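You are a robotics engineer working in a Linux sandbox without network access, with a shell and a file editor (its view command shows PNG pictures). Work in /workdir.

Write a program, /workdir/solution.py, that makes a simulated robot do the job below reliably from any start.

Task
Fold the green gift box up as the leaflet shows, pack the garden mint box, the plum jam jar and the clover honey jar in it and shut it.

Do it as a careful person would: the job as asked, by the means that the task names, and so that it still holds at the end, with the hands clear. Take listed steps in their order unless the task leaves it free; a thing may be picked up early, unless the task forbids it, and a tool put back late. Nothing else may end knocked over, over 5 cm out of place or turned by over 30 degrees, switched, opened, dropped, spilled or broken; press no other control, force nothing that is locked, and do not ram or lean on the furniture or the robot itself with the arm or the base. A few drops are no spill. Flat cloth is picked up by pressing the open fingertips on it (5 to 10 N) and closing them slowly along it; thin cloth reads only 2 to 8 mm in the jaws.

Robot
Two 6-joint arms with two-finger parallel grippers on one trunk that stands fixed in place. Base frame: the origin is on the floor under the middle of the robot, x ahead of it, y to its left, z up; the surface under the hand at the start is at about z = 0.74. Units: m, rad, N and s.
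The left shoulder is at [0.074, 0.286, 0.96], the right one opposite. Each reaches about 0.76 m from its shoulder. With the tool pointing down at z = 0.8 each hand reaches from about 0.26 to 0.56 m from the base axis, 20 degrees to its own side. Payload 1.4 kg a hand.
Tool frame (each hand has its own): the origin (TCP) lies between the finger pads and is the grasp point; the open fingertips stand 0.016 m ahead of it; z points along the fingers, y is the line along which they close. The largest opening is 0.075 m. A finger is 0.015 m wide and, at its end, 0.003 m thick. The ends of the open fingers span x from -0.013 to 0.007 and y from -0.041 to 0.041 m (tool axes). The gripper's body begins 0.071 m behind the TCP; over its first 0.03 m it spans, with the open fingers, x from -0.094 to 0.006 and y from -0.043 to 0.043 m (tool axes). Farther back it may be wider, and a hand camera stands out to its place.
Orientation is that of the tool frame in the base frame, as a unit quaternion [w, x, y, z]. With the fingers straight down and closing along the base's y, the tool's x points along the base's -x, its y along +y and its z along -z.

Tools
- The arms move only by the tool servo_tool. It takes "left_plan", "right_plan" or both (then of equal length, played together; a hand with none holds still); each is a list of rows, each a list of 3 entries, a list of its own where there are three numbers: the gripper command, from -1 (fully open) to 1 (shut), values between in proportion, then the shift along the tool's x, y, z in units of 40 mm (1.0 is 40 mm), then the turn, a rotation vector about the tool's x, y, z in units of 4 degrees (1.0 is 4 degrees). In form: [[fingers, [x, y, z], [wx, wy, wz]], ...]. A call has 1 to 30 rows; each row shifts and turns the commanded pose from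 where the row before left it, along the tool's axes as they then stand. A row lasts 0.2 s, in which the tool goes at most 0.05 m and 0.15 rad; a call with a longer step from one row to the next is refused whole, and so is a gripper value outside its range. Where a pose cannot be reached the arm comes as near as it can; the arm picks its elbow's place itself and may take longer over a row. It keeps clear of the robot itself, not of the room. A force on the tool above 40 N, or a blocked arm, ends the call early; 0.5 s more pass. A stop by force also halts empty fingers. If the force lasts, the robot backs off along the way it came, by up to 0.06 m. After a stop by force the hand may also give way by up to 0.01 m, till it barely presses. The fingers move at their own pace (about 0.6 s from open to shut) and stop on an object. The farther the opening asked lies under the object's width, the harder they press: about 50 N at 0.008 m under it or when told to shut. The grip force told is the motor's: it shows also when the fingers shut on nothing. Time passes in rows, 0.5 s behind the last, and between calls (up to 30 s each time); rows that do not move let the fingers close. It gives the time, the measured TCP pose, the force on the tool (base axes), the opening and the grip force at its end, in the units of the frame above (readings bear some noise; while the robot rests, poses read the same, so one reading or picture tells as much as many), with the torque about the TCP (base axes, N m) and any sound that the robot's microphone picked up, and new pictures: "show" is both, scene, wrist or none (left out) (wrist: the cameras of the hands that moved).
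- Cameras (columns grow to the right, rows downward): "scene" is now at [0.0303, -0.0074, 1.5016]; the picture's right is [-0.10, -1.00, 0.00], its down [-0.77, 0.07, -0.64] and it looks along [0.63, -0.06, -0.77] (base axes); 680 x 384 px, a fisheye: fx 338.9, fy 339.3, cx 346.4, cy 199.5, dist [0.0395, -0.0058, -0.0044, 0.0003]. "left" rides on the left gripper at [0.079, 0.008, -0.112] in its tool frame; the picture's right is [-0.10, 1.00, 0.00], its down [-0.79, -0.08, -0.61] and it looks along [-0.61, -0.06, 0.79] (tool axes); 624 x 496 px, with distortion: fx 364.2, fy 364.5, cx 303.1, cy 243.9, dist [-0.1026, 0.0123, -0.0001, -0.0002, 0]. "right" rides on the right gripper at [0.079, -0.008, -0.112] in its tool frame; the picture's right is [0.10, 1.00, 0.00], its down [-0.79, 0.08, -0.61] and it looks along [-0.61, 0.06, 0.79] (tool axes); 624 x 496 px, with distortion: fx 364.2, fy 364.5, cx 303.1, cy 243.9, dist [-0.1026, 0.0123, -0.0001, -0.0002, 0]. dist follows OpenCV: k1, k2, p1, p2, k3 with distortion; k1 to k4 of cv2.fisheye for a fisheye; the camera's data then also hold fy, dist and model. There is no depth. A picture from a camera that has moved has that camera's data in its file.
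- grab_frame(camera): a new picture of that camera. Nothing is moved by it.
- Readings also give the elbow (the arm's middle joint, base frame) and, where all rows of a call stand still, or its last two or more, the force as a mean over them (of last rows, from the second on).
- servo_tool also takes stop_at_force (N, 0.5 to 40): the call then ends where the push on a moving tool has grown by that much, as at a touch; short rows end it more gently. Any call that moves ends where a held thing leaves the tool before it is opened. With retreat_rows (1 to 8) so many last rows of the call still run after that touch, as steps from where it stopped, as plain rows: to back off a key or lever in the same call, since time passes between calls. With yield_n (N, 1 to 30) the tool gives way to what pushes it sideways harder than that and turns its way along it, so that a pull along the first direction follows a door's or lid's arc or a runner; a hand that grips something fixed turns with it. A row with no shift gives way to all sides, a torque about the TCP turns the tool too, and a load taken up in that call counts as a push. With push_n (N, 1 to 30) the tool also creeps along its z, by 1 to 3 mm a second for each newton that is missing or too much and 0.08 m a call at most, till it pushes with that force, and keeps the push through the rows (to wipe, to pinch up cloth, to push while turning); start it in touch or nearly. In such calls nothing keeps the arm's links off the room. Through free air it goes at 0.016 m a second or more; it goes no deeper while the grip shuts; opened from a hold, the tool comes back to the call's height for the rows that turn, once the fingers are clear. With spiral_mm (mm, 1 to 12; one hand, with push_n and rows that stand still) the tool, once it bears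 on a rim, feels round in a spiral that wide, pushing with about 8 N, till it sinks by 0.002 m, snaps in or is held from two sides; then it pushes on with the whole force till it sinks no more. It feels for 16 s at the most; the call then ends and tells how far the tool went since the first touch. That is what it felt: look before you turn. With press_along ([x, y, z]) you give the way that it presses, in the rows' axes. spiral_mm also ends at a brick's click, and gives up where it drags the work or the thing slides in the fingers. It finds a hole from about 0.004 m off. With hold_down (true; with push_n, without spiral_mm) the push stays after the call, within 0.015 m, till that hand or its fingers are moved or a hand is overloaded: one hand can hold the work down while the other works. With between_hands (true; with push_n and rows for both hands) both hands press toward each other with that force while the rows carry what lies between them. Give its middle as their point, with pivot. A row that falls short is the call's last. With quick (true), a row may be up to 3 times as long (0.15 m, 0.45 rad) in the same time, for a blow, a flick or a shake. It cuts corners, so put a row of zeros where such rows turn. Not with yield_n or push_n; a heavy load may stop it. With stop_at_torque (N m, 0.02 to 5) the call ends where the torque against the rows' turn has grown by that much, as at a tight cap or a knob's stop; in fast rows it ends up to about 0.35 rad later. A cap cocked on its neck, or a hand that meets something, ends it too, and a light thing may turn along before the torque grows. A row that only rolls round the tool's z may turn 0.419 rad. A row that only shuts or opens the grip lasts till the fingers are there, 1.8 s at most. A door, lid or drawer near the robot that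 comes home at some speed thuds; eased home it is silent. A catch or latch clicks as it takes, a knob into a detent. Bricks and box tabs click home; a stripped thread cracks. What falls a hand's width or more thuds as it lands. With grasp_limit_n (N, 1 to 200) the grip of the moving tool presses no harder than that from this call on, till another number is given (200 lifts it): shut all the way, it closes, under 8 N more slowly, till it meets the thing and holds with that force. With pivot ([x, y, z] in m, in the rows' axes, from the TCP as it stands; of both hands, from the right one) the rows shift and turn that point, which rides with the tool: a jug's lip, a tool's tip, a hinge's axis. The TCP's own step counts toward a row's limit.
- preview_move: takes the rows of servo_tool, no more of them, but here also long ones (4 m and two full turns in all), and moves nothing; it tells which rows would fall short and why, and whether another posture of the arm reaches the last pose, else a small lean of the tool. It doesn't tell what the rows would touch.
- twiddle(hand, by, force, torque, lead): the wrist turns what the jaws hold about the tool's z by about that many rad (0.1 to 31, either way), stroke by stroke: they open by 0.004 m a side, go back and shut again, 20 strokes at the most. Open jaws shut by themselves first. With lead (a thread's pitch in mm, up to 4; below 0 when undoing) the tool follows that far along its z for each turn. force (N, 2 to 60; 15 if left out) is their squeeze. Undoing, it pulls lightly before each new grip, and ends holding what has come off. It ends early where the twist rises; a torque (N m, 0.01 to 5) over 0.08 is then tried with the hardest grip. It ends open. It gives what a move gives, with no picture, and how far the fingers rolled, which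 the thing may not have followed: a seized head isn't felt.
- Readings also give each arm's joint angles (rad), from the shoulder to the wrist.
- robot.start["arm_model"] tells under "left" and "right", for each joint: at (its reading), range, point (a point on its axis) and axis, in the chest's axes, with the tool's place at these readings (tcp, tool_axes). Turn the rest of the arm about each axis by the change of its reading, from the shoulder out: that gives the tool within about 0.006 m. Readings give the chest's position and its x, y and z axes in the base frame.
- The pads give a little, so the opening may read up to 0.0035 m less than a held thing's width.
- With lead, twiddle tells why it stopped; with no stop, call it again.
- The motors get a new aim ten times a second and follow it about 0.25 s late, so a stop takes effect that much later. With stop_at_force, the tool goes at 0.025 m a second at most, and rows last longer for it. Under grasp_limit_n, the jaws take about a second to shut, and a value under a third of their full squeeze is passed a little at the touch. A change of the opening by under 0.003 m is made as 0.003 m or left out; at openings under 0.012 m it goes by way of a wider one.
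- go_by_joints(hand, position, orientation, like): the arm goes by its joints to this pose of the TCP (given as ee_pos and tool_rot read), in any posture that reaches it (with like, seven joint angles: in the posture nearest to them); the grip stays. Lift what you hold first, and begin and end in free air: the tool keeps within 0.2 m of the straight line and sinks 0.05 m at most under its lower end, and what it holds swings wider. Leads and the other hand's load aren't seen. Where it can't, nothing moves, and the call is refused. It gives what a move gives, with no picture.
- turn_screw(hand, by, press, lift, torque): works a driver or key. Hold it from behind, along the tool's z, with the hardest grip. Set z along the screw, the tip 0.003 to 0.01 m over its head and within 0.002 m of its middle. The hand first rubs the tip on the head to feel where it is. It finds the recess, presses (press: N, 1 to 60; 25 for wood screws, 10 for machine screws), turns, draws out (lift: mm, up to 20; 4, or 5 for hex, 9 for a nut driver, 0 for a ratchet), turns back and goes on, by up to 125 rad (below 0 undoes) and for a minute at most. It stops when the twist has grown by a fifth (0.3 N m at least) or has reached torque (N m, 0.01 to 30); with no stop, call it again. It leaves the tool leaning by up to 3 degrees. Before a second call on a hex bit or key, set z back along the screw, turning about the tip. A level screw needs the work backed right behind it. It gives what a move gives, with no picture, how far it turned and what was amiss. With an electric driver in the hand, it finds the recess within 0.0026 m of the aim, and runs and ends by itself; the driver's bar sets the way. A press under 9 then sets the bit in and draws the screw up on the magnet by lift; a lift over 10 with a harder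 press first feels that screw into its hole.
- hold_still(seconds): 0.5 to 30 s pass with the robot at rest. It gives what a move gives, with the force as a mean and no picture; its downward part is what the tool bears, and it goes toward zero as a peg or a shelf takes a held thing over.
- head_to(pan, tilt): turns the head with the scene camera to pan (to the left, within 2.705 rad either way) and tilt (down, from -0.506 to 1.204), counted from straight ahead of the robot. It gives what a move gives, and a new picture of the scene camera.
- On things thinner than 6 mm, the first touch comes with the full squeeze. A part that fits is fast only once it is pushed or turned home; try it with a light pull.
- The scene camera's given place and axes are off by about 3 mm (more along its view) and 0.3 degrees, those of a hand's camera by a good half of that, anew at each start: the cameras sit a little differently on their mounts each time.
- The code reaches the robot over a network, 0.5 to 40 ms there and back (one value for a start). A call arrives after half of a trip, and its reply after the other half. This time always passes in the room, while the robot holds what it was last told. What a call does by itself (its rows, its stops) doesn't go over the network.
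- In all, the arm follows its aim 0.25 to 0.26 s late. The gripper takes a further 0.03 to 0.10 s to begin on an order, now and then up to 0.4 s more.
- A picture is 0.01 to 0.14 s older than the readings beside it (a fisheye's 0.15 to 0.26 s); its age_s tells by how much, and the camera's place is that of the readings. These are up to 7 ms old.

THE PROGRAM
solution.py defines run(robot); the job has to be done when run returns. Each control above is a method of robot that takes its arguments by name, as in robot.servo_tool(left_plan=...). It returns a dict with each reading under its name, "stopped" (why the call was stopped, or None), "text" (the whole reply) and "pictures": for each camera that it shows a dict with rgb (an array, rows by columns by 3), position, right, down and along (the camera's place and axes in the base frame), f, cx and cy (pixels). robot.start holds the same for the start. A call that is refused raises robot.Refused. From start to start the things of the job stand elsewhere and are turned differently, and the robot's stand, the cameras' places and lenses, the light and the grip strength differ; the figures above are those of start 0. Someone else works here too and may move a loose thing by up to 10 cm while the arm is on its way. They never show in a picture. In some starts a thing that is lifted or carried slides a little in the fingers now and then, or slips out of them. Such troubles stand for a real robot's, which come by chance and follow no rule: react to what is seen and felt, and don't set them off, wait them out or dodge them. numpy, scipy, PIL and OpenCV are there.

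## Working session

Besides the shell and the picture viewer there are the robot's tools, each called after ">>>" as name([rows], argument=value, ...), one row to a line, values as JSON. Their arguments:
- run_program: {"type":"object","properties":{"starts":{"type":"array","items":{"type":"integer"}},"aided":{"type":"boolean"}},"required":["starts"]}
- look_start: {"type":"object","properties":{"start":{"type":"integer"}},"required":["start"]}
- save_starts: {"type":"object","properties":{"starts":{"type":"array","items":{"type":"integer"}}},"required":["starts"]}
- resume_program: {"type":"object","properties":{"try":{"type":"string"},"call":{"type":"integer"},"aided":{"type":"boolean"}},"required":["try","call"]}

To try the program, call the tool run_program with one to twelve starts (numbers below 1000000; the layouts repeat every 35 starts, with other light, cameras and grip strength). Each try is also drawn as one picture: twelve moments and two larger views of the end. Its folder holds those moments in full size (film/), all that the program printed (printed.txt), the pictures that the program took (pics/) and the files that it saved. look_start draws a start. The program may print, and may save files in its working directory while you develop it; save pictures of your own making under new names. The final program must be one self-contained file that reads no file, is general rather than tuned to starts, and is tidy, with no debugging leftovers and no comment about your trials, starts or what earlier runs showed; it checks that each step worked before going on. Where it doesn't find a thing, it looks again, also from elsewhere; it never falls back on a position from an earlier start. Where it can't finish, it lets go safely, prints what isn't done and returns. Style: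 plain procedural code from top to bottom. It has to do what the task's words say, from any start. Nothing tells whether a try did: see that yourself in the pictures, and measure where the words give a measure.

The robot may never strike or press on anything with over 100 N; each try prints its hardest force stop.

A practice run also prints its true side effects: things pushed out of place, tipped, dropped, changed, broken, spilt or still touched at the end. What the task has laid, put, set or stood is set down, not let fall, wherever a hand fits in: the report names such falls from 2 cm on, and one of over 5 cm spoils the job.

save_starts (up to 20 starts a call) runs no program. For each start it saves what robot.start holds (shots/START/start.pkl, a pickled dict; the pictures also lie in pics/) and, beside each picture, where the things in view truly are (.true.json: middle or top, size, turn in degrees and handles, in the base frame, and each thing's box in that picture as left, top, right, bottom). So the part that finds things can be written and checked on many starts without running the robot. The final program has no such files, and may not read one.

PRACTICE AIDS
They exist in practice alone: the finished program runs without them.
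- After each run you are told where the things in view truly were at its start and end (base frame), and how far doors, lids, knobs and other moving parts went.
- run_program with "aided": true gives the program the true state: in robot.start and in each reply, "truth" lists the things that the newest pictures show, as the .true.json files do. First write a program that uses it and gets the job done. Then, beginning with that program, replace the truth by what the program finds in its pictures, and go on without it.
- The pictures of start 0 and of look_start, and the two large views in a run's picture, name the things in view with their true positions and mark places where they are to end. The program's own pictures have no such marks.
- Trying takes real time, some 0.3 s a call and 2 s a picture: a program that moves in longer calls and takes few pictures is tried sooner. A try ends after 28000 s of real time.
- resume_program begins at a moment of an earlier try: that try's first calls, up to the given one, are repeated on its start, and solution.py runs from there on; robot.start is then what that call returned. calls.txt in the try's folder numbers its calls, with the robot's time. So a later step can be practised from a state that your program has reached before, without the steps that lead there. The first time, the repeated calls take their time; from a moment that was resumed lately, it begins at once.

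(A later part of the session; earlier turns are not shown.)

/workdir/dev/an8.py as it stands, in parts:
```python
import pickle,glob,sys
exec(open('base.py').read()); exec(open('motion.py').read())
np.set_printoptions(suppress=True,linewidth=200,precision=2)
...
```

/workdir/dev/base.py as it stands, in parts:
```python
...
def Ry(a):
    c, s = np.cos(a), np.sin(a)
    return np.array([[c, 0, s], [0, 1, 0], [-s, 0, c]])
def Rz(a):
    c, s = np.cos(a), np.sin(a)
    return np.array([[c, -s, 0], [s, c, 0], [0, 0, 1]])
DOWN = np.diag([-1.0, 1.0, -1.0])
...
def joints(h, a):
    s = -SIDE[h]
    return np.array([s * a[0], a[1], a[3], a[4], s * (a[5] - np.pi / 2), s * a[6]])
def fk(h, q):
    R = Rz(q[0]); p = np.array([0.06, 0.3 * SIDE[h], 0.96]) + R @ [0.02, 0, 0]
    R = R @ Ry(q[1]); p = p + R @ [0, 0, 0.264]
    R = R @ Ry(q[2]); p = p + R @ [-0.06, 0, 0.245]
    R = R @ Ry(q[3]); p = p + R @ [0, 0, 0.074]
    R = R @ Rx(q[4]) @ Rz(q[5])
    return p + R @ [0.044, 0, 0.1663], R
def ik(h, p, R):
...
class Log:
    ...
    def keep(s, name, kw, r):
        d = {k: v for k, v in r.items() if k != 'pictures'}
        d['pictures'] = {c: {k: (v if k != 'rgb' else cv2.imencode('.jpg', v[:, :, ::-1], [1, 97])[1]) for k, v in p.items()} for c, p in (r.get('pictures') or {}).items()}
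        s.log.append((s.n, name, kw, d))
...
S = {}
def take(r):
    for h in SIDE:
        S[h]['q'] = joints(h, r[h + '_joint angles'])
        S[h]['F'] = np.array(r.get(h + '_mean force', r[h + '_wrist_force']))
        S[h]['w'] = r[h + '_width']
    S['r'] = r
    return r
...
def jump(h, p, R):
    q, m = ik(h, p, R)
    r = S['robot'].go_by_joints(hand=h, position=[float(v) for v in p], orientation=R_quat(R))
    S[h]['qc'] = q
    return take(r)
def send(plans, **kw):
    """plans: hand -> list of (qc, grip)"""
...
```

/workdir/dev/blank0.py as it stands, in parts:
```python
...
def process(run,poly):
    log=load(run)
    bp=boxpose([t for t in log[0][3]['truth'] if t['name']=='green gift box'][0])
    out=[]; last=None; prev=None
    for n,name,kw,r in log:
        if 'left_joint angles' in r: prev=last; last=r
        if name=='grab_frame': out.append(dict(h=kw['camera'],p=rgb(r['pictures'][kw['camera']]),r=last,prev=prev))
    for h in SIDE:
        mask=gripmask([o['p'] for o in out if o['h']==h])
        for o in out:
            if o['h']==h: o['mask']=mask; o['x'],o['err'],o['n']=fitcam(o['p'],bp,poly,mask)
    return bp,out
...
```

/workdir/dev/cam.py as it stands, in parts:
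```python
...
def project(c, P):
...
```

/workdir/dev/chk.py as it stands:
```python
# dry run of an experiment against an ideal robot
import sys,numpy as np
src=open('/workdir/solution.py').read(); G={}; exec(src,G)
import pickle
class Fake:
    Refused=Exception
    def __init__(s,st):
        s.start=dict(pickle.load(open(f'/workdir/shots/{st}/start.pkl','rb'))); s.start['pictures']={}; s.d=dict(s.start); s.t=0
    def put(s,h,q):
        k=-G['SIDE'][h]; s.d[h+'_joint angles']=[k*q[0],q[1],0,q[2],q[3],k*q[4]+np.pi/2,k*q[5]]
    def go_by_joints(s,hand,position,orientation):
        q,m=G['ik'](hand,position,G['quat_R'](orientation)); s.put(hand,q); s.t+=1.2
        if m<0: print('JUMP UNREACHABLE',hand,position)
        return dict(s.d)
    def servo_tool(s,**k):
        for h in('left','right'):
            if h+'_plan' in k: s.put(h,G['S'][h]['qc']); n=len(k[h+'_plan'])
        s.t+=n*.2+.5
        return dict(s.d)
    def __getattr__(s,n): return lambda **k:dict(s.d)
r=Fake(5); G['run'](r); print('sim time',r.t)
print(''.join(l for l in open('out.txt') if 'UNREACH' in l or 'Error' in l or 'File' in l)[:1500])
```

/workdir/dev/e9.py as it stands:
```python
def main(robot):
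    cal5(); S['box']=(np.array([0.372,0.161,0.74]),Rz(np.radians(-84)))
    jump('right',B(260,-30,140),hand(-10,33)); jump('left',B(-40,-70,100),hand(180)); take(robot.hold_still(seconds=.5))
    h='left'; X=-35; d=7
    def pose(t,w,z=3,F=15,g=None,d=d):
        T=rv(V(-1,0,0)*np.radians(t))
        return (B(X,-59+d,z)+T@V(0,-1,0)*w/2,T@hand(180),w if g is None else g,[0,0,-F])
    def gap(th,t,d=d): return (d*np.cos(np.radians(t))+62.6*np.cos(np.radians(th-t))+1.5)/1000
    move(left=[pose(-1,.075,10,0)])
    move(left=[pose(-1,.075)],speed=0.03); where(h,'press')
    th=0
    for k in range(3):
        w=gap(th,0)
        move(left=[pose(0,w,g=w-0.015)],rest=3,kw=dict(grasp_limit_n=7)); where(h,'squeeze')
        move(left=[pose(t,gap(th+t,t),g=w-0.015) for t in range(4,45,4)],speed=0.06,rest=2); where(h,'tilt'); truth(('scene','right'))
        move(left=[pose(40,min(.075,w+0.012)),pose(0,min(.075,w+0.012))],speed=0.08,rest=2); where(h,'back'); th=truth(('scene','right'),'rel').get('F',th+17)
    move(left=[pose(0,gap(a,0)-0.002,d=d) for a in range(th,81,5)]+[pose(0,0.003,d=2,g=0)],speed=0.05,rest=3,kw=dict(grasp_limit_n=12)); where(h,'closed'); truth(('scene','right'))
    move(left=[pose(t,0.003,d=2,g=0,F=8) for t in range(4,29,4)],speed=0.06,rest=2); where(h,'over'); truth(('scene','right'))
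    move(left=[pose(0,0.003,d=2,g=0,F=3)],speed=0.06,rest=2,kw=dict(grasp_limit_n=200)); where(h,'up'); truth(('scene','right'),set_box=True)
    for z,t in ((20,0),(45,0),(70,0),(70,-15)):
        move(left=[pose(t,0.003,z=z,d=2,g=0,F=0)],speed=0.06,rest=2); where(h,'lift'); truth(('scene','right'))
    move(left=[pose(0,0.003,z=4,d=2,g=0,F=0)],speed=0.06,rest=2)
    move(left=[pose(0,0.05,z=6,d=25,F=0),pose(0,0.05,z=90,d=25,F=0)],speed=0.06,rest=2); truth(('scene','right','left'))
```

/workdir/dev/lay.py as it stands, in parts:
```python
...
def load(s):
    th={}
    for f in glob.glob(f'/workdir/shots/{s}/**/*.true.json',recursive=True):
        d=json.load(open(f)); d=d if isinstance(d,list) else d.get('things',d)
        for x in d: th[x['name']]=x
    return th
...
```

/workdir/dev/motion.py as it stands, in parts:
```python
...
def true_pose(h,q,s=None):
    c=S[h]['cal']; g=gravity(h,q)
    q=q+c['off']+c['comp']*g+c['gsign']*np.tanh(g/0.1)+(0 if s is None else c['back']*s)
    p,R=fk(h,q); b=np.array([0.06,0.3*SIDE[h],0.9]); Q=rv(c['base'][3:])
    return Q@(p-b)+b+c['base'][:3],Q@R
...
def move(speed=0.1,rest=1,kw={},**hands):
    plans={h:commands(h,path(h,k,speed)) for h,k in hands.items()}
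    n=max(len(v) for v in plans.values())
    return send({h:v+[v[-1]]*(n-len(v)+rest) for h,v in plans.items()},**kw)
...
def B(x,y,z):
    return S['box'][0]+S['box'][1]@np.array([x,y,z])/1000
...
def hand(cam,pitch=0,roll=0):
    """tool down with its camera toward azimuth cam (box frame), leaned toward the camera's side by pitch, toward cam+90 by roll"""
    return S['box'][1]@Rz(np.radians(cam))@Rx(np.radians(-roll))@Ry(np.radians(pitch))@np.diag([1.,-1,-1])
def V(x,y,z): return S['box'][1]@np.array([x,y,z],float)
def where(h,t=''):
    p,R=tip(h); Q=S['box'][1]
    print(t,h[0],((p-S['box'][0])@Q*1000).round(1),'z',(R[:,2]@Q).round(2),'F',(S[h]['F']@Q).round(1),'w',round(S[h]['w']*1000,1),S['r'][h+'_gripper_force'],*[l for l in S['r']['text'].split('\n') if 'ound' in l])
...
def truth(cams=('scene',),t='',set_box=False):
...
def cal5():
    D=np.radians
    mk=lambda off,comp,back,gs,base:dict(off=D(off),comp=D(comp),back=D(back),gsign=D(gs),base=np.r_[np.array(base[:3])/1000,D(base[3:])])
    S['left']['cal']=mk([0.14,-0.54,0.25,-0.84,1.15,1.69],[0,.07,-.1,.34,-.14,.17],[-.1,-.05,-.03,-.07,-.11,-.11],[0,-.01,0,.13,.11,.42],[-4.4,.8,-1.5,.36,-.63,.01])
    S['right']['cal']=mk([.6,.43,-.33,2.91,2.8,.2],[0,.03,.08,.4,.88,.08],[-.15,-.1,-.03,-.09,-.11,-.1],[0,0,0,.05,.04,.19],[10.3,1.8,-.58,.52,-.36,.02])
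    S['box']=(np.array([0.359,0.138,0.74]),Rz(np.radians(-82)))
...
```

>>> resume_program(try="011_start5", call=10, aided=true)

```text
start 5: the program ran to its end; ended at 61 s after 52 calls; force stops 0; side effects: none; picture: runs/013_start5/film.png
truly, at the start (base frame, m): green gift box middle [0.359, 0.138, 0.741], turned -82.0 degrees; garden mint box middle [0.359, -0.195, 0.758], turned 62.0 degrees; green gift box inside top [0.363, 0.138, 0.743], turned -82.0 degrees; plum jam jar middle [0.505, -0.274, 0.764], turned 62.0 degrees; clover honey jar middle [0.432, -0.234, 0.764], turned 62.0 degrees; green gift box front wall middle [0.27, 0.125, 0.741], turned to 0.0 degrees (shut 90.0, open 0.0); green gift box right front ear middle [0.288, 0.005, 0.741], turned to -0.0 degrees (shut 90.0, open 0.0); green gift box right outer wall middle [0.378, 0.009, 0.741], turned to -0.0 degrees (shut 90.0, open 0.0); green gift box right wall top middle [0.383, -0.026, 0.741], turned to 0.0 degrees (shut 90.0, open 0.0); green gift box back wall middle [0.449, 0.151, 0.741], turned to -0.0 degrees (shut 90.0, open 0.0); preserves tray middle [0.43, -0.233, 0.745], turned 62.0 degrees; green gift box right back ear middle [0.465, 0.03, 0.741], turned to 0.0 degrees (shut 90.0, open 0.0); green gift box right inner wall middle [0.388, -0.06, 0.741], turned to 0.0 degrees (shut 90.0, open 0.0); green gift box left front ear middle [0.253, 0.245, 0.741], turned to -0.0 degrees (shut 90.0, open 0.0); green gift box left outer wall middle [0.34, 0.266, 0.741], turned to -0.0 degrees (shut 90.0, open 0.0); green gift box left back ear middle [0.43, 0.27, 0.741], turned to 0.0 degrees (shut 90.0, open 0.0)
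truly, at the end (base frame, m): green gift box middle [0.364, 0.158, 0.742], turned -84.0 degrees; garden mint box middle [0.359, -0.195, 0.758], turned 62.0 degrees; green gift box inside top [0.368, 0.159, 0.743], turned -84.0 degrees; plum jam jar middle [0.505, -0.274, 0.764], turned 62.0 degrees; clover honey jar middle [0.432, -0.234, 0.764], turned 62.0 degrees; green gift box front wall middle [0.275, 0.149, 0.742], turned to 0.0 degrees (shut 90.0, open 0.0); green gift box left front ear middle [0.263, 0.27, 0.742], turned to 0.0 degrees (shut 90.0, open 0.0); green gift box left outer wall middle [0.351, 0.288, 0.742], turned to 0.0 degrees (shut 90.0, open 0.0); green gift box right inner wall middle [0.385, -0.04, 0.742], turned to -0.0 degrees (shut 90.0, open 0.0); green gift box right wall top middle [0.381, -0.006, 0.742], turned to -0.0 degrees (shut 90.0, open 0.0); green gift box left wall top middle [0.347, 0.322, 0.742], turned to -0.0 degrees (shut 90.0, open 0.0); green gift box back wall middle [0.454, 0.168, 0.742], turned to -0.0 degrees (shut 90.0, open 0.0); green gift box right front ear middle [0.288, 0.029, 0.742], turned to 0.0 degrees (shut 90.0, open 0.0); preserves tray middle [0.43, -0.233, 0.745], turned 62.0 degrees; green gift box right outer wall middle [0.378, 0.029, 0.742], turned to 0.0 degrees (shut 90.0, open 0.0); green gift box left back ear middle [0.44, 0.288, 0.742], turned to 0.0 degrees (shut 90.0, open 0.0)
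truly, parts that move: green gift box front wall turns from 90 (shut) to 0 (open) degrees: 0 at the start, 0 to 0.1 on the way, 0 at the end; green gift box right front ear turns from 90 (shut) to 0 (open) degrees: -0 at the start, -0 to -0 on the way, 0 at the end; green gift box right outer wall turns from 90 (shut) to 0 (open) degrees: -0 at the start, -0 to -0 on the way, 0 at the end; green gift box right wall top turns from 90 (shut) to 0 (open) degrees: 0 at the start, 0 to 0 on the way, -0 at the end; green gift box back wall turns from 90 (shut) to 0 (open) degrees: -0 at the start, -0 to -0 on the way, -0 at the end; green gift box right back ear turns from 90 (shut) to 0 (open) degrees: 0 at the start, 0 to 0 on the way, 0 at the end; green gift box right inner wall turns from 90 (shut) to 0 (open) degrees: 0 at the start, 0 to 0 on the way, -0 at the end; green gift box left front ear turns from 90 (shut) to 0 (open) degrees: -0 at the start, -0 to -0 on the way, 0 at the end
```

```bash
cd /workdir/dev; ./pr 013
```

```text
== /workdir/runs/013_start5
press l [-37.5 -92.1 1.9] z [-0.01 0. -1.] F [1.1 -1.5 18.4] w 74.8 0.0
squeeze l [-37.6 -88.6 2.2] z [-0.02 -0. -1.] F [0. -3.4 15.2] w 67.6 11.0
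tilt l [-37.1 -74.2 23.5] z [-0.01 -0.69 -0.72] F [-0. -1.4 11.3] w 54.8 0.1
 T #9 ([0.37, 0.161, 0.741], -84.0, 0)
back l [-36.5 -93.7 2.7] z [-0. -0.01 -1.] F [0.9 0.5 12.2] w 74.8 0.0
 T rel #12 ([0.37, 0.161, 0.741], -84.0, 0)
squeeze l [-36.6 -89.9 2.6] z [-0.01 -0. -1.] F [-0.5 -3.1 14.3] w 66.6 6.1
tilt l [-36.5 -76. 24.1] z [-0.01 -0.7 -0.72] F [-0.3 -1.7 10.4] w 56.0 0.1
 T #16 ([0.37, 0.16, 0.741], -84.0, 0)
back l [-35.7 -95.4 2.7] z [-0. -0.01 -1.] F [1.2 -0.2 12.5] w 74.8 0.1
 T rel #19 ([0.37, 0.16, 0.741], -84.0, 0)
squeeze l [-36. -90.9 2.5] z [-0.01 -0.01 -1.] F [-0.3 -2.2 14.] w 58.8 3.8
tilt l [-35.8 -79.1 23.7] z [-0. -0.71 -0.71] F [0. -2.9 10.3] w 54.8 0.1
 T #23 ([0.368, 0.16, 0.742], -84.0, 0)
back l [-35.5 -98.5 3.9] z [0. -0.03 -1.] F [1.6 -0.8 13.4] w 74.8 0.1
 T rel #26 ([0.368, 0.16, 0.742], -84.0, 0)
closed l [-34.2 -68. 2.5] z [0.01 -0.04 -1.] F [0.5 -3.1 14.4] w 1.0 2.7
 T #29 ([0.364, 0.158, 0.742], -84.0, 0)
over l [-34.7 -67.5 4.9] z [0.01 -0.5 -0.87] F [-0.1 -2.5 6.8] w 0.2 0.0
 T #32 ([0.364, 0.158, 0.742], -84.0, 0)
up l [-33.9 -67.4 3.5] z [0. -0.04 -1.] F [1.6 0.9 3.4] w 0.4 0.1
 T #35 ([0.364, 0.158, 0.742], -84.0, 0)
lift l [-33.7 -63. 17.6] z [0.01 -0.02 -1.] F [0.8 1.4 -1.2] w 0.4 0.1
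 T #38 ([0.364, 0.158, 0.742], -84.0, 0)
lift l [-33.4 -59.4 44.] z [0. -0.01 -1.] F [-0.2 0. -1.3] w 0.4 0.1
 T #41 ([0.364, 0.158, 0.742], -84.0, 0)
lift l [-35.7 -60.1 69.8] z [0. -0.01 -1.] F [0. -0.2 -1.2] w 0.4 0.1
 T #44 ([0.364, 0.158, 0.742], -84.0, 0)
lift l [-34.7 -60. 69.1] z [0. 0.25 -0.97] F [1.1 1.5 -0.] w 0.4 0.2
 T #47 ([0.364, 0.158, 0.742], -84.0, 0)
 T #52 ([0.364, 0.158, 0.742], -84.0, 0)
```

```bash
cd /workdir/dev; python3 - <<'E'
s=open('e9.py').read()
s=s.replace("pose(-1,.075,10,0)","pose(-3,.075,12,0)").replace("pose(-1,.075)","pose(-3,.075)")
s=s.replace("move(left=[pose(0,w,g=w-0.015)],rest=3","move(left=[pose(-3 if k==0 else 0,w,g=w-0.015)],rest=3")
s=s.replace("for t in range(4,45,4)]","for t in range(0,45,4)]").replace(".get('F',th+17)",".get('F',th+17)\n        if th<5: return")
open('e9.py','w').write(s)
E
./mk e9.py
```

```text
(no output)
```

>>> resume_program(try="011_start5", call=10, aided=true)

```text
start 5: the program ran to its end; ended at 61 s after 52 calls; force stops 0; side effects: none; picture: runs/014_start5/film.png
truly, at the start (base frame, m): green gift box middle [0.359, 0.138, 0.741], turned -82.0 degrees; garden mint box middle [0.359, -0.195, 0.758], turned 62.0 degrees; green gift box inside top [0.363, 0.138, 0.743], turned -82.0 degrees; plum jam jar middle [0.505, -0.274, 0.764], turned 62.0 degrees; clover honey jar middle [0.432, -0.234, 0.764], turned 62.0 degrees; green gift box front wall middle [0.27, 0.125, 0.741], turned to 0.0 degrees (shut 90.0, open 0.0); green gift box right front ear middle [0.288, 0.005, 0.741], turned to -0.0 degrees (shut 90.0, open 0.0); green gift box right outer wall middle [0.378, 0.009, 0.741], turned to -0.0 degrees (shut 90.0, open 0.0); green gift box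 right wall top middle [0.383, -0.026, 0.741], turned to 0.0 degrees (shut 90.0, open 0.0); green gift box back wall middle [0.449, 0.151, 0.741], turned to -0.0 degrees (shut 90.0, open 0.0); preserves tray middle [0.43, -0.233, 0.745], turned 62.0 degrees; green gift box right back ear middle [0.465, 0.03, 0.741], turned to 0.0 degrees (shut 90.0, open 0.0); green gift box right inner wall middle [0.388, -0.06, 0.741], turned to 0.0 degrees (shut 90.0, open 0.0); green gift box left front ear middle [0.253, 0.245, 0.741], turned to -0.0 degrees (shut 90.0, open 0.0); green gift box left outer wall middle [0.34, 0.266, 0.741], turned to -0.0 degrees (shut 90.0, open 0.0); green gift box left back ear middle [0.43, 0.27, 0.741], turned to 0.0 degrees (shut 90.0, open 0.0)
truly, at the end (base frame, m): green gift box middle [0.381, 0.16, 0.741], turned -83.0 degrees; garden mint box middle [0.359, -0.195, 0.758], turned 62.0 degrees; green gift box inside top [0.385, 0.16, 0.743], turned -83.0 degrees; plum jam jar middle [0.505, -0.274, 0.764], turned 62.0 degrees; clover honey jar middle [0.432, -0.234, 0.764], turned 62.0 degrees; green gift box front wall middle [0.304, 0.15, 0.767], turned to 54.1 degrees (shut 90.0, open 0.0); green gift box left front ear middle [0.29, 0.27, 0.766], turned to 0.0 degrees (shut 90.0, open 0.0); green gift box left outer wall middle [0.365, 0.289, 0.742], turned to 0.0 degrees (shut 90.0, open 0.0); green gift box right inner wall middle [0.406, -0.038, 0.742], turned to -0.0 degrees (shut 90.0, open 0.0); green gift box right wall top middle [0.402, -0.004, 0.742], turned to 0.0 degrees (shut 90.0, open 0.0); green gift box left wall top middle [0.36, 0.323, 0.742], turned to 0.0 degrees (shut 90.0, open 0.0); green gift box right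 front ear middle [0.32, 0.03, 0.766], turned to 0.0 degrees (shut 90.0, open 0.0); preserves tray middle [0.43, -0.233, 0.745], turned 62.0 degrees; green gift box back wall middle [0.471, 0.171, 0.742], turned to 0.1 degrees (shut 90.0, open 0.0); green gift box right outer wall middle [0.397, 0.031, 0.742], turned to 0.1 degrees (shut 90.0, open 0.0); green gift box left inner wall middle [0.356, 0.357, 0.742], turned to 0.0 degrees (shut 90.0, open 0.0)
truly, parts that move: green gift box front wall turns from 90 (shut) to 0 (open) degrees: 0 at the start, 0 to 90.5 on the way, 54.1 at the end; green gift box right front ear turns from 90 (shut) to 0 (open) degrees: -0 at the start, -0 to -0 on the way, 0 at the end; green gift box right outer wall turns from 90 (shut) to 0 (open) degrees: -0 at the start, -0 to 0.3 on the way, 0.1 at the end; green gift box right wall top turns from 90 (shut) to 0 (open) degrees: 0 at the start, 0 to 0 on the way, 0 at the end; green gift box back wall turns from 90 (shut) to 0 (open) degrees: -0 at the start, -0 to 2.7 on the way, 0.1 at the end; green gift box right back ear turns from 90 (shut) to 0 (open) degrees: 0 at the start, 0 to 0 on the way, 0 at the end; green gift box right inner wall turns from 90 (shut) to 0 (open) degrees: 0 at the start, 0 to 0 on the way, -0 at the end; green gift box left front ear turns from 90 (shut) to 0 (open) degrees: -0 at the start, -0 to -0 on the way, 0 at the end
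```

```bash
cd /workdir/dev; ./pr 014
```

```text
== /workdir/runs/014_start5
press l [-36.1 -93.4 1.1] z [-0. 0.03 -1.] F [0.4 0.1 18.] w 74.8 0.1
squeeze l [-37.3 -91.7 1.] z [-0. 0.03 -1.] F [-0.3 -2.5 16.4] w 65.6 8.1
tilt l [-36.6 -78.6 24.2] z [-0. -0.7 -0.71] F [0. -1.8 10.8] w 57.8 0.1
 T #9 ([0.37, 0.161, 0.742], -84.0, 0) F=5
back l [-36.3 -96.9 3.3] z [-0. -0.02 -1.] F [1.3 -0.5 13.4] w 74.6 0.0
 T rel #12 ([0.37, 0.161, 0.742], -84.0, 0) F=5
squeeze l [-36.3 -93.1 2.4] z [-0.01 -0.02 -1.] F [0.5 -3.5 14.7] w 61.2 11.0
tilt l [-35.9 -80.6 23.4] z [-0. -0.71 -0.7] F [0.1 -3.1 9.2] w 54.6 0.1
 T #16 ([0.37, 0.16, 0.742], -84.0, 0) F=11
back l [-35.8 -99.8 3.9] z [-0. -0.03 -1.] F [1.4 -0.7 14.4] w 74.2 0.1
 T rel #19 ([0.37, 0.16, 0.742], -84.0, 0) F=11
squeeze l [-36.1 -94.4 3.] z [-0.01 -0.02 -1.] F [0.2 -4.2 15.7] w 59.6 7.1
tilt l [-35.8 -82. 25.5] z [-0.01 -0.71 -0.7] F [0.7 -4. 10.3] w 59.2 5.8
 T #23 ([0.369, 0.16, 0.741], -84.0, 0) F=55
back l [-36.8 -100.8 4.] z [-0. -0.03 -1.] F [1.6 -1.2 13.9] w 74.8 0.3
 T rel #26 ([0.369, 0.16, 0.742], -84.0, 0) F=21
closed l [-36.4 -90.3 6.2] z [-0.01 -0.11 -0.99] F [2.4 -8. 19.8] w 58.0 10.7
 T #29 ([0.368, 0.159, 0.742], -84.0, 0) F=27
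over l [-38. -75.1 19.2] z [-0.01 -0.53 -0.85] F [0.5 -4.2 12.5] w 56.2 12.3
 T #32 ([0.379, 0.163, 0.741], -84.0, 0) F=53
up l [-36.7 -61.6 41.4] z [-0.02 -0.01 -1.] F [-0.9 -2.8 32.7] w 2.6 53.5
 T #35 ([0.371, 0.161, 0.742], -84.0, 0) F=90 lbe=1
lift l [-35. -57.4 45.2] z [-0.01 0. -1.] F [0.3 -2.8 15.7] w 2.6 54.3
 T #38 ([0.371, 0.161, 0.742], -84.0, 0) F=90 lbe=1
lift l [-36.1 -56.7 47.] z [-0.01 0. -1.] F [0.6 -0.2 -1.2] w 2.4 54.2
 T #41 ([0.373, 0.161, 0.742], -84.0, 0) F=89 lbe=1
lift l [-34.3 -56.9 70.] z [-0. 0.01 -1.] F [-0.7 0. -1.4] w 2.4 54.1
 T #44 ([0.374, 0.161, 0.758], -84.0, 7) B=3 F=83 lbe=1
lift l [-35.5 -61.7 69.3] z [0. 0.25 -0.97] F [1. 1.5 -0.8] w 2.4 53.4
 T #47 ([0.379, 0.161, 0.76], -84.0, 7) B=3 F=69
 T #52 ([0.381, 0.16, 0.741], -83.0, 0) F=54
```

```bash
cd /workdir/dev; cat > e10.py <<'E'
def main(robot):
    cal5(); S['box']=(np.array([0.381,0.160,0.74]),Rz(np.radians(-83)))
    RH=hand(-10,33); R=hand(180,20,0); X=-55
    jump('right',B(130,30,120),RH); jump('left',B(X,-110,110),R); take(robot.hold_still(seconds=.5))
    move(right=[(B(70,30,40),RH,0),(B(70,30,10),RH,0)],left=[(B(X,-120,90),R,0),(B(X,-120,60),R,0)])
    move(right=[(B(70,30,3),RH,0,[0,0,-20])],left=[(B(X,-120,30),R,0)],speed=0.04); where('right','hold'); where('left')
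    def pt(a,r=45):
        c,s=np.cos(np.radians(a)),np.sin(np.radians(a))
        if a<100: return B(X,-59-62.6*c-8*s,min(38,62.6*s-18))
        return B(X,-59-r*c-5*s,1.5+r*s-2*c)
    def key(a): return (pt(a),R,0,V(0,2*np.sin(np.radians(a)),2*np.cos(np.radians(a))))
    a0=50
    for top,wait in ((90,0),(90,8),(110,0),(110,0),(130,0),(150,0),(170,0)):
        move(left=[key(a) for a in range(a0,top+1,10)],speed=0.08,rest=1); truth(('right',),'top %d'%top)
        if wait: robot.hold_still(seconds=wait)
        where('left')
        a0=int(top*0.65-25)//10*10
        a0=max(a0,40)
        move(left=[key(a)[:3] for a in range(top,a0-1,-10)],speed=0.12,rest=3); truth(('right',),'rel'); where('left')
    move(left=[(pt(70)+V(-.02,-.02,.06),R,0)],right=[(B(70,30,3),RH,0),(B(100,30,90),RH,0)]); truth(('scene','right','left'),'away')
    robot.hold_still(seconds=20); truth(('right',),'later')
E
./mk e10.py; python3 chk.py
```

```text
sim time 44.099999999999994
```

>>> resume_program(try="014_start5", call=62, aided=true)

```text
start 5: the program ran to its end; ended at 135 s after 40 calls; force stops 0; side effects: none; picture: runs/015_start5/film.png
truly, at the start (base frame, m): green gift box middle [0.359, 0.138, 0.741], turned -82.0 degrees; garden mint box middle [0.359, -0.195, 0.758], turned 62.0 degrees; green gift box inside top [0.363, 0.138, 0.743], turned -82.0 degrees; plum jam jar middle [0.505, -0.274, 0.764], turned 62.0 degrees; clover honey jar middle [0.432, -0.234, 0.764], turned 62.0 degrees; green gift box front wall middle [0.27, 0.125, 0.741], turned to 0.0 degrees (shut 90.0, open 0.0); green gift box right front ear middle [0.288, 0.005, 0.741], turned to -0.0 degrees (shut 90.0, open 0.0); green gift box right outer wall middle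 [0.378, 0.009, 0.741], turned to -0.0 degrees (shut 90.0, open 0.0); green gift box right wall top middle [0.383, -0.026, 0.741], turned to 0.0 degrees (shut 90.0, open 0.0); green gift box back wall middle [0.449, 0.151, 0.741], turned to -0.0 degrees (shut 90.0, open 0.0); preserves tray middle [0.43, -0.233, 0.745], turned 62.0 degrees; green gift box right back ear middle [0.465, 0.03, 0.741], turned to 0.0 degrees (shut 90.0, open 0.0); green gift box right inner wall middle [0.388, -0.06, 0.741], turned to 0.0 degrees (shut 90.0, open 0.0); green gift box left front ear middle [0.253, 0.245, 0.741], turned to -0.0 degrees (shut 90.0, open 0.0); green gift box left outer wall middle [0.34, 0.266, 0.741], turned to -0.0 degrees (shut 90.0, open 0.0); green gift box left back ear middle [0.43, 0.27, 0.741], turned to 0.0 degrees (shut 90.0, open 0.0)
truly, at the end (base frame, m): green gift box middle [0.383, 0.161, 0.741], turned -84.0 degrees; garden mint box middle [0.359, -0.195, 0.758], turned 62.0 degrees; green gift box inside top [0.387, 0.161, 0.743], turned -84.0 degrees; plum jam jar middle [0.505, -0.274, 0.764], turned 62.0 degrees; clover honey jar middle [0.432, -0.234, 0.764], turned 62.0 degrees; green gift box left front ear middle [0.298, 0.274, 0.768], turned to 0.0 degrees (shut 90.0, open 0.0); green gift box right outer wall middle [0.397, 0.032, 0.742], turned to 0.1 degrees (shut 90.0, open 0.0); green gift box right back ear middle [0.485, 0.05, 0.742], turned to 0.0 degrees (shut 90.0, open 0.0); green gift box right wall top middle [0.401, -0.003, 0.742], turned to -0.0 degrees (shut 90.0, open 0.0); green gift box front wall middle [0.311, 0.153, 0.769], turned to 63.4 degrees (shut 90.0, open 0.0); green gift box right front ear middle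 [0.324, 0.033, 0.768], turned to 0.0 degrees (shut 90.0, open 0.0); green gift box right inner wall middle [0.404, -0.037, 0.742], turned to -0.0 degrees (shut 90.0, open 0.0); green gift box back wall middle [0.473, 0.171, 0.742], turned to 0.0 degrees (shut 90.0, open 0.0); green gift box left outer wall middle [0.369, 0.29, 0.742], turned to 0.0 degrees (shut 90.0, open 0.0); green gift box right lid wing middle [0.574, 0.07, 0.742], turned to 0.0 degrees (shut 90.0, open 0.0); green gift box left wall top middle [0.366, 0.325, 0.742], turned to 0.0 degrees (shut 90.0, open 0.0)
truly, parts that move: green gift box front wall turns from 90 (shut) to 0 (open) degrees: 0 at the start, 0 to 115.7 on the way, 63.4 at the end; green gift box right front ear turns from 90 (shut) to 0 (open) degrees: -0 at the start, -0 to -0 on the way, 0 at the end; green gift box right outer wall turns from 90 (shut) to 0 (open) degrees: -0 at the start, -0 to 0.3 on the way, 0.1 at the end; green gift box right wall top turns from 90 (shut) to 0 (open) degrees: 0 at the start, 0 to 0 on the way, -0 at the end; green gift box back wall turns from 90 (shut) to 0 (open) degrees: -0 at the start, -0 to 2.7 on the way, 0 at the end; green gift box right back ear turns from 90 (shut) to 0 (open) degrees: 0 at the start, 0 to 0 on the way, 0 at the end; green gift box right inner wall turns from 90 (shut) to 0 (open) degrees: 0 at the start, 0 to 0 on the way, -0 at the end; green gift box left front ear turns from 90 (shut) to 0 (open) degrees: -0 at the start, -0 to -0 on the way, 0 at the end
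```

```bash
cd /workdir/dev; tail -3 ../runs/014*/calls.txt | cut -c1-150; ./pr 015
```

```text
60 60.6 s grab_frame
61 60.6 s grab_frame
62 60.6 s grab_frame
== /workdir/runs/015_start5
hold r [75.5 23.4 -0.2] z [-0.52 0.08 -0.85] F [2. -1. 22.8] w 0.0 41.5
 l [-56.2 -123.9 28.4] z [0.34 -0.01 -0.94] F [-0.5 1.1 0.8] w 0.0 38.5
 T top 90 #7 ([0.381, 0.16, 0.741], -83.0, 0) F=88
 l [-55.9 -68.8 39.5] z [0.34 -0. -0.94] F [-0.6 -3.5 2.2] w 0.0 39.1
 T rel #9 ([0.381, 0.16, 0.741], -83.0, 0) F=54
 l [-55.3 -116.8 19.1] z [0.34 -0.01 -0.94] F [-0.3 0.4 1.] w 0.0 38.7
 T top 90 #11 ([0.381, 0.16, 0.741], -83.0, 0) F=91
 l [-54.5 -65. 39.6] z [0.34 0.01 -0.94] F [0.9 -4.3 2.5] w 0.0 38.8
 T rel #14 ([0.381, 0.16, 0.741], -83.0, 0) F=54
 l [-57. -116.4 19.8] z [0.34 -0.01 -0.94] F [-0.3 0.4 1.1] w 0.0 38.7
 T top 110 #16 ([0.381, 0.16, 0.741], -83.0, 0) F=102
 l [-56.6 -52.4 42.] z [0.34 -0.02 -0.94] F [0.5 -4.6 -0.2] w 0.0 39.4
 T rel #18 ([0.381, 0.16, 0.741], -83.0, 0) F=54
 l [-57. -118.3 18.3] z [0.34 -0.02 -0.94] F [-0.7 0.6 1.7] w 0.0 38.5
 T top 110 #20 ([0.382, 0.16, 0.741], -83.0, 0) F=101
 l [-55.7 -52.3 42.1] z [0.34 -0.01 -0.94] F [0.7 -5.3 1.9] w 0.0 38.7
 T rel #22 ([0.382, 0.16, 0.741], -83.0, 0) F=54
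 l [-54.5 -117. 18.1] z [0.34 -0.01 -0.94] F [-0.5 0.4 1.4] w 0.0 38.7
 T top 130 #24 ([0.382, 0.16, 0.741], -83.0, 0) F=107
 l [-57.2 -50.1 32.9] z [0.33 -0.05 -0.94] F [-0.2 -6.2 2.3] w 0.0 38.8
 T rel #26 ([0.382, 0.16, 0.741], -83.0, 0) F=56
 l [-54.3 -107.5 29.9] z [0.34 -0.01 -0.94] F [-0.1 1.9 -1.] w 0.0 39.0
 T top 150 #28 ([0.382, 0.16, 0.741], -83.0, 0) F=112
 l [-59.3 -51. 22.1] z [0.33 -0.09 -0.94] F [-0.2 -6.1 4.7] w 0.0 38.5
 T rel #30 ([0.382, 0.16, 0.741], -83.0, 0) F=63
 l [-53.8 -92.6 37.4] z [0.34 -0.01 -0.94] F [-0.4 1.7 -0.5] w 0.0 38.8
 T top 170 #32 ([0.382, 0.16, 0.741], -83.0, 0) F=116
 l [-59.5 -55.1 9.] z [0.32 -0.13 -0.94] F [-0.7 -6.5 6.5] w 0.0 38.5
 T rel #34 ([0.383, 0.161, 0.741], -84.0, 0) F=71
 l [-56.8 -85.1 36.] z [0.34 -0.02 -0.94] F [-0.2 1.4 -0.4] w 0.0 38.5
 T away #38 ([0.383, 0.161, 0.741], -84.0, 0) F=63
 T later #40 ([0.383, 0.161, 0.741], -84.0, 0) F=63
```

```bash
cd /workdir/dev
cat > e10.py <<'E'
def main(robot):
    cal5(); S['box']=(np.array([0.383,0.161,0.74]),Rz(np.radians(-84)))
    RH=hand(-10,33); R=hand(180,20,0); X=-55
    jump('right',B(130,30,120),RH); jump('left',B(X,-110,110),R); take(robot.hold_still(seconds=.5))
    move(right=[(B(70,30,40),RH,0),(B(70,30,10),RH,0)],left=[(B(X,-115,90),R,0),(B(X,-115,60),R,0)])
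    move(right=[(B(70,30,3),RH,0,[0,0,-20])],left=[(B(X,-115,40),R,0)],speed=0.04); where('right','hold'); where('left')
    def pt(a,r=48):
        c,s=np.cos(np.radians(a)),np.sin(np.radians(a))
        return B(X,-59-r*c-5*s,1.5+r*s-2*c)
    def key(a,f): return (pt(a),R,0,V(0,f*np.sin(np.radians(a)),f*np.cos(np.radians(a))))
    a0=60; rest=63
    for top,wait in ((125,0),(125,10),(135,0),(145,0),(145,10),(160,0),(175,0)):
        move(left=[key(a,np.clip((a-rest)/10,0.1,5)) for a in list(range(a0,top,10))+[top]],speed=0.08,rest=1); truth(('right',),'top %d'%top)
        if wait: robot.hold_still(seconds=wait); truth(('right',),'waited')
        where('left')
        a0=top-75
        move(left=[key(a,0)[:3] for a in list(range(top,a0,-10))+[a0]],speed=0.12,rest=3); rest=truth(('right',),'rel').get('F',rest)
    move(left=[(pt(90)+V(-.02,-.02,.06),R,0)],right=[(B(70,30,3),RH,0),(B(100,30,90),RH,0)]); truth(('scene','right','left'),'away')
    robot.hold_still(seconds=20); truth(('right',),'later')
E
./mk e10.py; python3 chk.py; tail -1 ../runs/015*/calls.txt
```

```text
sim time 47.1

102 135.3 s grab_frame
```

>>> resume_program(try="015_start5", call=100, aided=true)

```text
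start 5: the program ran to its end; ended at 204 s after 43 calls; force stops 0; side effects: none; picture: runs/016_start5/film.png
truly, at the start (base frame, m): green gift box middle [0.359, 0.138, 0.741], turned -82.0 degrees; garden mint box middle [0.359, -0.195, 0.758], turned 62.0 degrees; green gift box inside top [0.363, 0.138, 0.743], turned -82.0 degrees; plum jam jar middle [0.505, -0.274, 0.764], turned 62.0 degrees; clover honey jar middle [0.432, -0.234, 0.764], turned 62.0 degrees; green gift box front wall middle [0.27, 0.125, 0.741], turned to 0.0 degrees (shut 90.0, open 0.0); green gift box right front ear middle [0.288, 0.005, 0.741], turned to -0.0 degrees (shut 90.0, open 0.0); green gift box right outer wall middle [0.378, 0.009, 0.741], turned to -0.0 degrees (shut 90.0, open 0.0); green gift box right wall top middle [0.383, -0.026, 0.741], turned to 0.0 degrees (shut 90.0, open 0.0); green gift box back wall middle [0.449, 0.151, 0.741], turned to -0.0 degrees (shut 90.0, open 0.0); preserves tray middle [0.43, -0.233, 0.745], turned 62.0 degrees; green gift box right back ear middle [0.465, 0.03, 0.741], turned to 0.0 degrees (shut 90.0, open 0.0); green gift box right inner wall middle [0.388, -0.06, 0.741], turned to 0.0 degrees (shut 90.0, open 0.0); green gift box left front ear middle [0.253, 0.245, 0.741], turned to -0.0 degrees (shut 90.0, open 0.0); green gift box left outer wall middle [0.34, 0.266, 0.741], turned to -0.0 degrees (shut 90.0, open 0.0); green gift box left back ear middle [0.43, 0.27, 0.741], turned to 0.0 degrees (shut 90.0, open 0.0)
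truly, at the end (base frame, m): green gift box middle [0.384, 0.161, 0.742], turned -84.0 degrees; garden mint box middle [0.359, -0.195, 0.758], turned 62.0 degrees; green gift box inside top [0.388, 0.162, 0.743], turned -84.0 degrees; plum jam jar middle [0.505, -0.274, 0.764], turned 62.0 degrees; clover honey jar middle [0.432, -0.234, 0.764], turned 62.0 degrees; green gift box left front ear middle [0.298, 0.27, 0.771], turned to -30.6 degrees (shut 90.0, open 0.0); green gift box right outer wall middle [0.397, 0.032, 0.742], turned to 0.0 degrees (shut 90.0, open 0.0); green gift box right back ear middle [0.485, 0.05, 0.742], turned to 0.0 degrees (shut 90.0, open 0.0); green gift box right wall top middle [0.401, -0.003, 0.742], turned to 0.0 degrees (shut 90.0, open 0.0); green gift box front wall middle [0.324, 0.155, 0.773], turned to 87.6 degrees (shut 90.0, open 0.0); green gift box right front ear middle [0.323, 0.037, 0.771], turned to -30.6 degrees (shut 90.0, open 0.0); green gift box right inner wall middle [0.405, -0.037, 0.742], turned to -0.0 degrees (shut 90.0, open 0.0); green gift box left outer wall middle [0.37, 0.291, 0.742], turned to -0.0 degrees (shut 90.0, open 0.0); green gift box back wall middle [0.474, 0.171, 0.742], turned to 0.0 degrees (shut 90.0, open 0.0); green gift box left wall top middle [0.366, 0.325, 0.742], turned to -0.0 degrees (shut 90.0, open 0.0); green gift box right lid wing middle [0.574, 0.071, 0.742], turned to 0.0 degrees (shut 90.0, open 0.0)
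truly, parts that move: green gift box front wall turns from 90 (shut) to 0 (open) degrees: 0 at the start, 0 to 150.4 on the way, 87.6 at the end; green gift box right front ear turns from 90 (shut) to 0 (open) degrees: -0 at the start, -37.8 to -0 on the way, -30.6 at the end; green gift box right outer wall turns from 90 (shut) to 0 (open) degrees: -0 at the start, -0 to 0.1 on the way, 0 at the end; green gift box right wall top turns from 90 (shut) to 0 (open) degrees: 0 at the start, 0 to 0 on the way, 0 at the end; green gift box back wall turns from 90 (shut) to 0 (open) degrees: -0 at the start, -0 to 0.1 on the way, 0 at the end; green gift box right back ear turns from 90 (shut) to 0 (open) degrees: 0 at the start, 0 to 0 on the way, 0 at the end; green gift box right inner wall turns from 90 (shut) to 0 (open) degrees: 0 at the start, 0 to 0 on the way, -0 at the end; green gift box left front ear turns from 90 (shut) to 0 (open) degrees: -0 at the start, -37.8 to -0 on the way, -30.6 at the end
```

```bash
cd /workdir/dev; ./pr 016
```

```text
== /workdir/runs/016_start5
hold r [75.9 22.2 -0.1] z [-0.52 0.07 -0.85] F [2.8 -1.8 23.8] w 0.0 40.2
 l [-56.3 -117.4 37.6] z [0.34 -0.01 -0.94] F [-0.6 0.3 1.4] w 0.0 38.6
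 T top 125 #7 ([0.383, 0.161, 0.741], -84.0, 0) F=121 lbe=1
 l [-56.8 -37. 41.9] z [0.33 -0. -0.94] F [0.8 -4. 3.3] w 0.0 38.9
 T rel #9 ([0.383, 0.161, 0.741], -84.0, 0) F=66
 T top 125 #11 ([0.383, 0.161, 0.741], -84.0, 0) F=122 lbe=1
 T waited #13 ([0.383, 0.161, 0.741], -84.0, 0) F=123 lbe=1
 l [-56.3 -36.5 42.1] z [0.33 -0. -0.94] F [-0. -4.8 2.4] w 0.0 38.7
 T rel #15 ([0.383, 0.161, 0.741], -84.0, 0) F=73
 T top 135 #17 ([0.383, 0.161, 0.741], -84.0, 0) F=134 lbe=1
 l [-55.9 -28.3 37.2] z [0.34 -0. -0.94] F [-0.1 -3.5 3.7] w 0.0 39.3
 T rel #19 ([0.383, 0.161, 0.741], -84.0, 0) F=75
 T top 145 #21 ([0.383, 0.161, 0.741], -84.0, 0) F=139 lbe=1 lfe=-8 rfe=-8
 l [-55. -24.8 34.4] z [0.34 -0.01 -0.94] F [0.3 -5.8 8.8] w 0.0 38.8
 T rel #23 ([0.383, 0.161, 0.741], -84.0, 0) F=78 lfe=-1 rfe=-1
 T top 145 #25 ([0.383, 0.161, 0.741], -84.0, 0) F=139 lfe=-8 rfe=-8
 T waited #27 ([0.383, 0.161, 0.741], -84.0, 0) F=140 lfe=-11 rfe=-11
 l [-57.3 -27. 32.9] z [0.33 -0.01 -0.94] F [-1.2 -5.5 8.4] w 0.0 38.8
 T rel #29 ([0.384, 0.161, 0.741], -84.0, 0) F=83 lfe=-1 rfe=-1
 T top 160 #31 ([0.384, 0.161, 0.741], -84.0, 0) F=144 lfe=-18 rfe=-18
 l [-57.3 -24.2 29.8] z [0.33 -0.03 -0.94] F [-0.6 -5.6 16.3] w 0.0 38.8
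 T rel #33 ([0.384, 0.161, 0.741], -84.0, 0) F=84 lfe=-7 rfe=-7
 T top 175 #35 ([0.384, 0.161, 0.741], -84.0, 0) F=150 lfe=-38 rfe=-38
 l [-57.2 -21.2 25.4] z [0.34 -0.04 -0.94] F [-1.5 -4.8 25.9] w 0.0 38.9
 T rel #37 ([0.384, 0.161, 0.741], -84.0, 0) F=95 lfe=-31 rfe=-31
 T away #41 ([0.384, 0.161, 0.742], -84.0, 0) F=88 lfe=-31 rfe=-31
 T later #43 ([0.384, 0.161, 0.742], -84.0, 0) F=88 lfe=-31 rfe=-31
```

```bash
cd /workdir/dev
cat > e11.py <<'E'
def main(robot):
    cal5()
    Rr=Rz(np.radians(90))@Ry(np.radians(-52))@DOWN
    jump('right',[0.40,-0.10,0.99],Rr)
    for i,(a,g) in enumerate(((0,-1),(0,1),(90,1),(90,-1))):
        jump('left',[0.40,0.09,0.90],Rz(np.radians(-a))@DOWN)
        send({'left':[(S['left']['qc'],g)]*5})
        take(robot.hold_still(seconds=.5)); robot.grab_frame(camera='right')
E
./mk e11.py; python3 chk.py; python3 - <<'E'
exec(open('/workdir/dev/base.py').read())
for a in (-52,52):
  Rr=Rz(np.radians(90))@Ry(np.radians(a))@DOWN
  print(Rr.round(2), Rr@[-.61,.06,.79], np.array([0.4,-.1,.99])+Rr@[.079,0,-.112], ik('right',[0.4,-.1,.99],Rr))
E
cat cam.py | head -40
```

```text
sim time 12.0

[[-0.   -1.    0.  ]
 [-0.62  0.    0.79]
 [-0.79  0.   -0.62]] [-0.06        0.998082   -0.00568601] [ 0.4        -0.23689446  0.99670124] (array([ 0.27530615,  0.21994055,  1.67315649,  0.91365596, -0.86075641,
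       -1.14063011]), np.float64(0.6213440358628626))
[[-0.   -1.   -0.  ]
 [-0.62  0.   -0.79]
 [ 0.79  0.   -0.62]] [-0.06       -0.246975   -0.96705913] [ 0.4        -0.06038005  1.12120693] (array([ 0.81136908,  1.28864628,  0.24017101,  2.36098223,  0.5734701 ,
       -0.5289337 ]), np.float64(-0.8259822254159153))
import numpy as np, cv2
def project(c, P):
    P=np.asarray(P,float)
    Rm=np.array([c['right'],c['down'],c['along']],float)
    q=(P-np.asarray(c['position']))@Rm.T
    d=np.asarray(c['dist'])
    if c['model']=='fisheye':
        r=np.hypot(q[...,0],q[...,1])+1e-12
        t=np.arctan2(r,q[...,2]); t2=t*t
        s=t*(1+t2*(d[0]+t2*(d[1]+t2*(d[2]+t2*d[3]))))/r
        x,y=q[...,0]*s,q[...,1]*s
    else:
        z=np.maximum(q[...,2],1e-3)
        a,b=q[...,0]/z,q[...,1]/z
        r2=a*a+b*b
        k=1+r2*(d[0]+r2*(d[1]+r2*d[4]))
        x=a*k+2*d[2]*a*b+d[3]*(r2+2*a*a); y=b*k+d[2]*(r2+2*b*b)+2*d[3]*a*b
    return np.stack([c['f']*x+c['cx'],c['fy']*y+c['cy']],-1)
def topview(c,z=0.74,x0=0.0,x1=1.1,y0=-0.7,y1=0.9,res=0.002):
    xs=np.arange(x1,x0,-res); ys=np.arange(y1,y0,-res)
    X,Y=np.meshgrid(xs,ys,indexing='ij')
    uv=project(c,np.stack([X,Y,X*0+z],-1)).astype(np.float32)
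    return cv2.remap(c['rgb'],uv[...,0],uv[...,1],cv2.INTER_LINEAR)
```

```bash
cd /workdir/dev; sed -i 's/\[0.40,-0.10,0.99\]/[0.40,-0.07,1.09]/' e11.py; ./mk e11.py; cat > an11.py <<'E'
import pickle,glob
exec(open('base.py').read()); exec(open('motion.py').read())
from cam import project
L=pickle.load(open(sorted(glob.glob('../runs/017*/log.pkl'))[0],'rb'))
S['left']={};S['right']={}; cal5(); ims=[]
for n,name,kw,d in L:
    if name=='hold_still': st=d
    if name=='grab_frame':
        c=dict(d['pictures']['right']); im=cv2.imdecode(c['rgb'],1)
        pr,Rr=fk('right',joints('right',st['right_joint angles'])); pt,Rt=true_pose('right',joints('right',st['right_joint angles']))
        T=Rt@Rr.T; c['position']=pt+T@(np.array(c['position'])-pr)
        for k in('right','down','along'): c[k]=T@np.array(c[k])
        p,R=true_pose('left',joints('left',st['left_joint angles']))
        ax=0 if abs(R[0,0])>.7 else 1
        u=np.arange(-.14,.14,.0006); z=np.arange(-.2,.03,.0006); U,Z=np.meshgrid(u,z)
        P=np.zeros(U.shape+(3,)); P[...,ax]=U; P[...,2]=Z
        uv=project(c,p+P@R.T).astype(np.float32); o=cv2.remap(im,uv[...,0],uv[...,1],cv2.INTER_CUBIC); o=(255*(o/255.)**.5).astype(np.uint8)
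        for a in np.arange(-.12,.121,.02):
            cv2.putText(o,'%d'%round(a*1000),(int((a+.14)/.0006)-10,10),0,.35,(0,255,255))
            for b in np.arange(-.18,.021,.02): cv2.circle(o,(int((a+.14)/.0006),int((b+.2)/.0006)),1,(0,0,255) if abs(a)>1e-6 and abs(b)>1e-6 else (0,255,0),-1)
        for b in np.arange(-.18,.021,.02): cv2.putText(o,'%d'%round(b*1000),(0,int((b+.2)/.0006)),0,.35,(0,255,255))
        ims.append(o); print('xy'[ax],R[1].round(2))
cv2.imwrite('t.png',np.vstack([np.hstack(ims[:2]),np.hstack(ims[2:])]))
E
```

```text
(no output)
```

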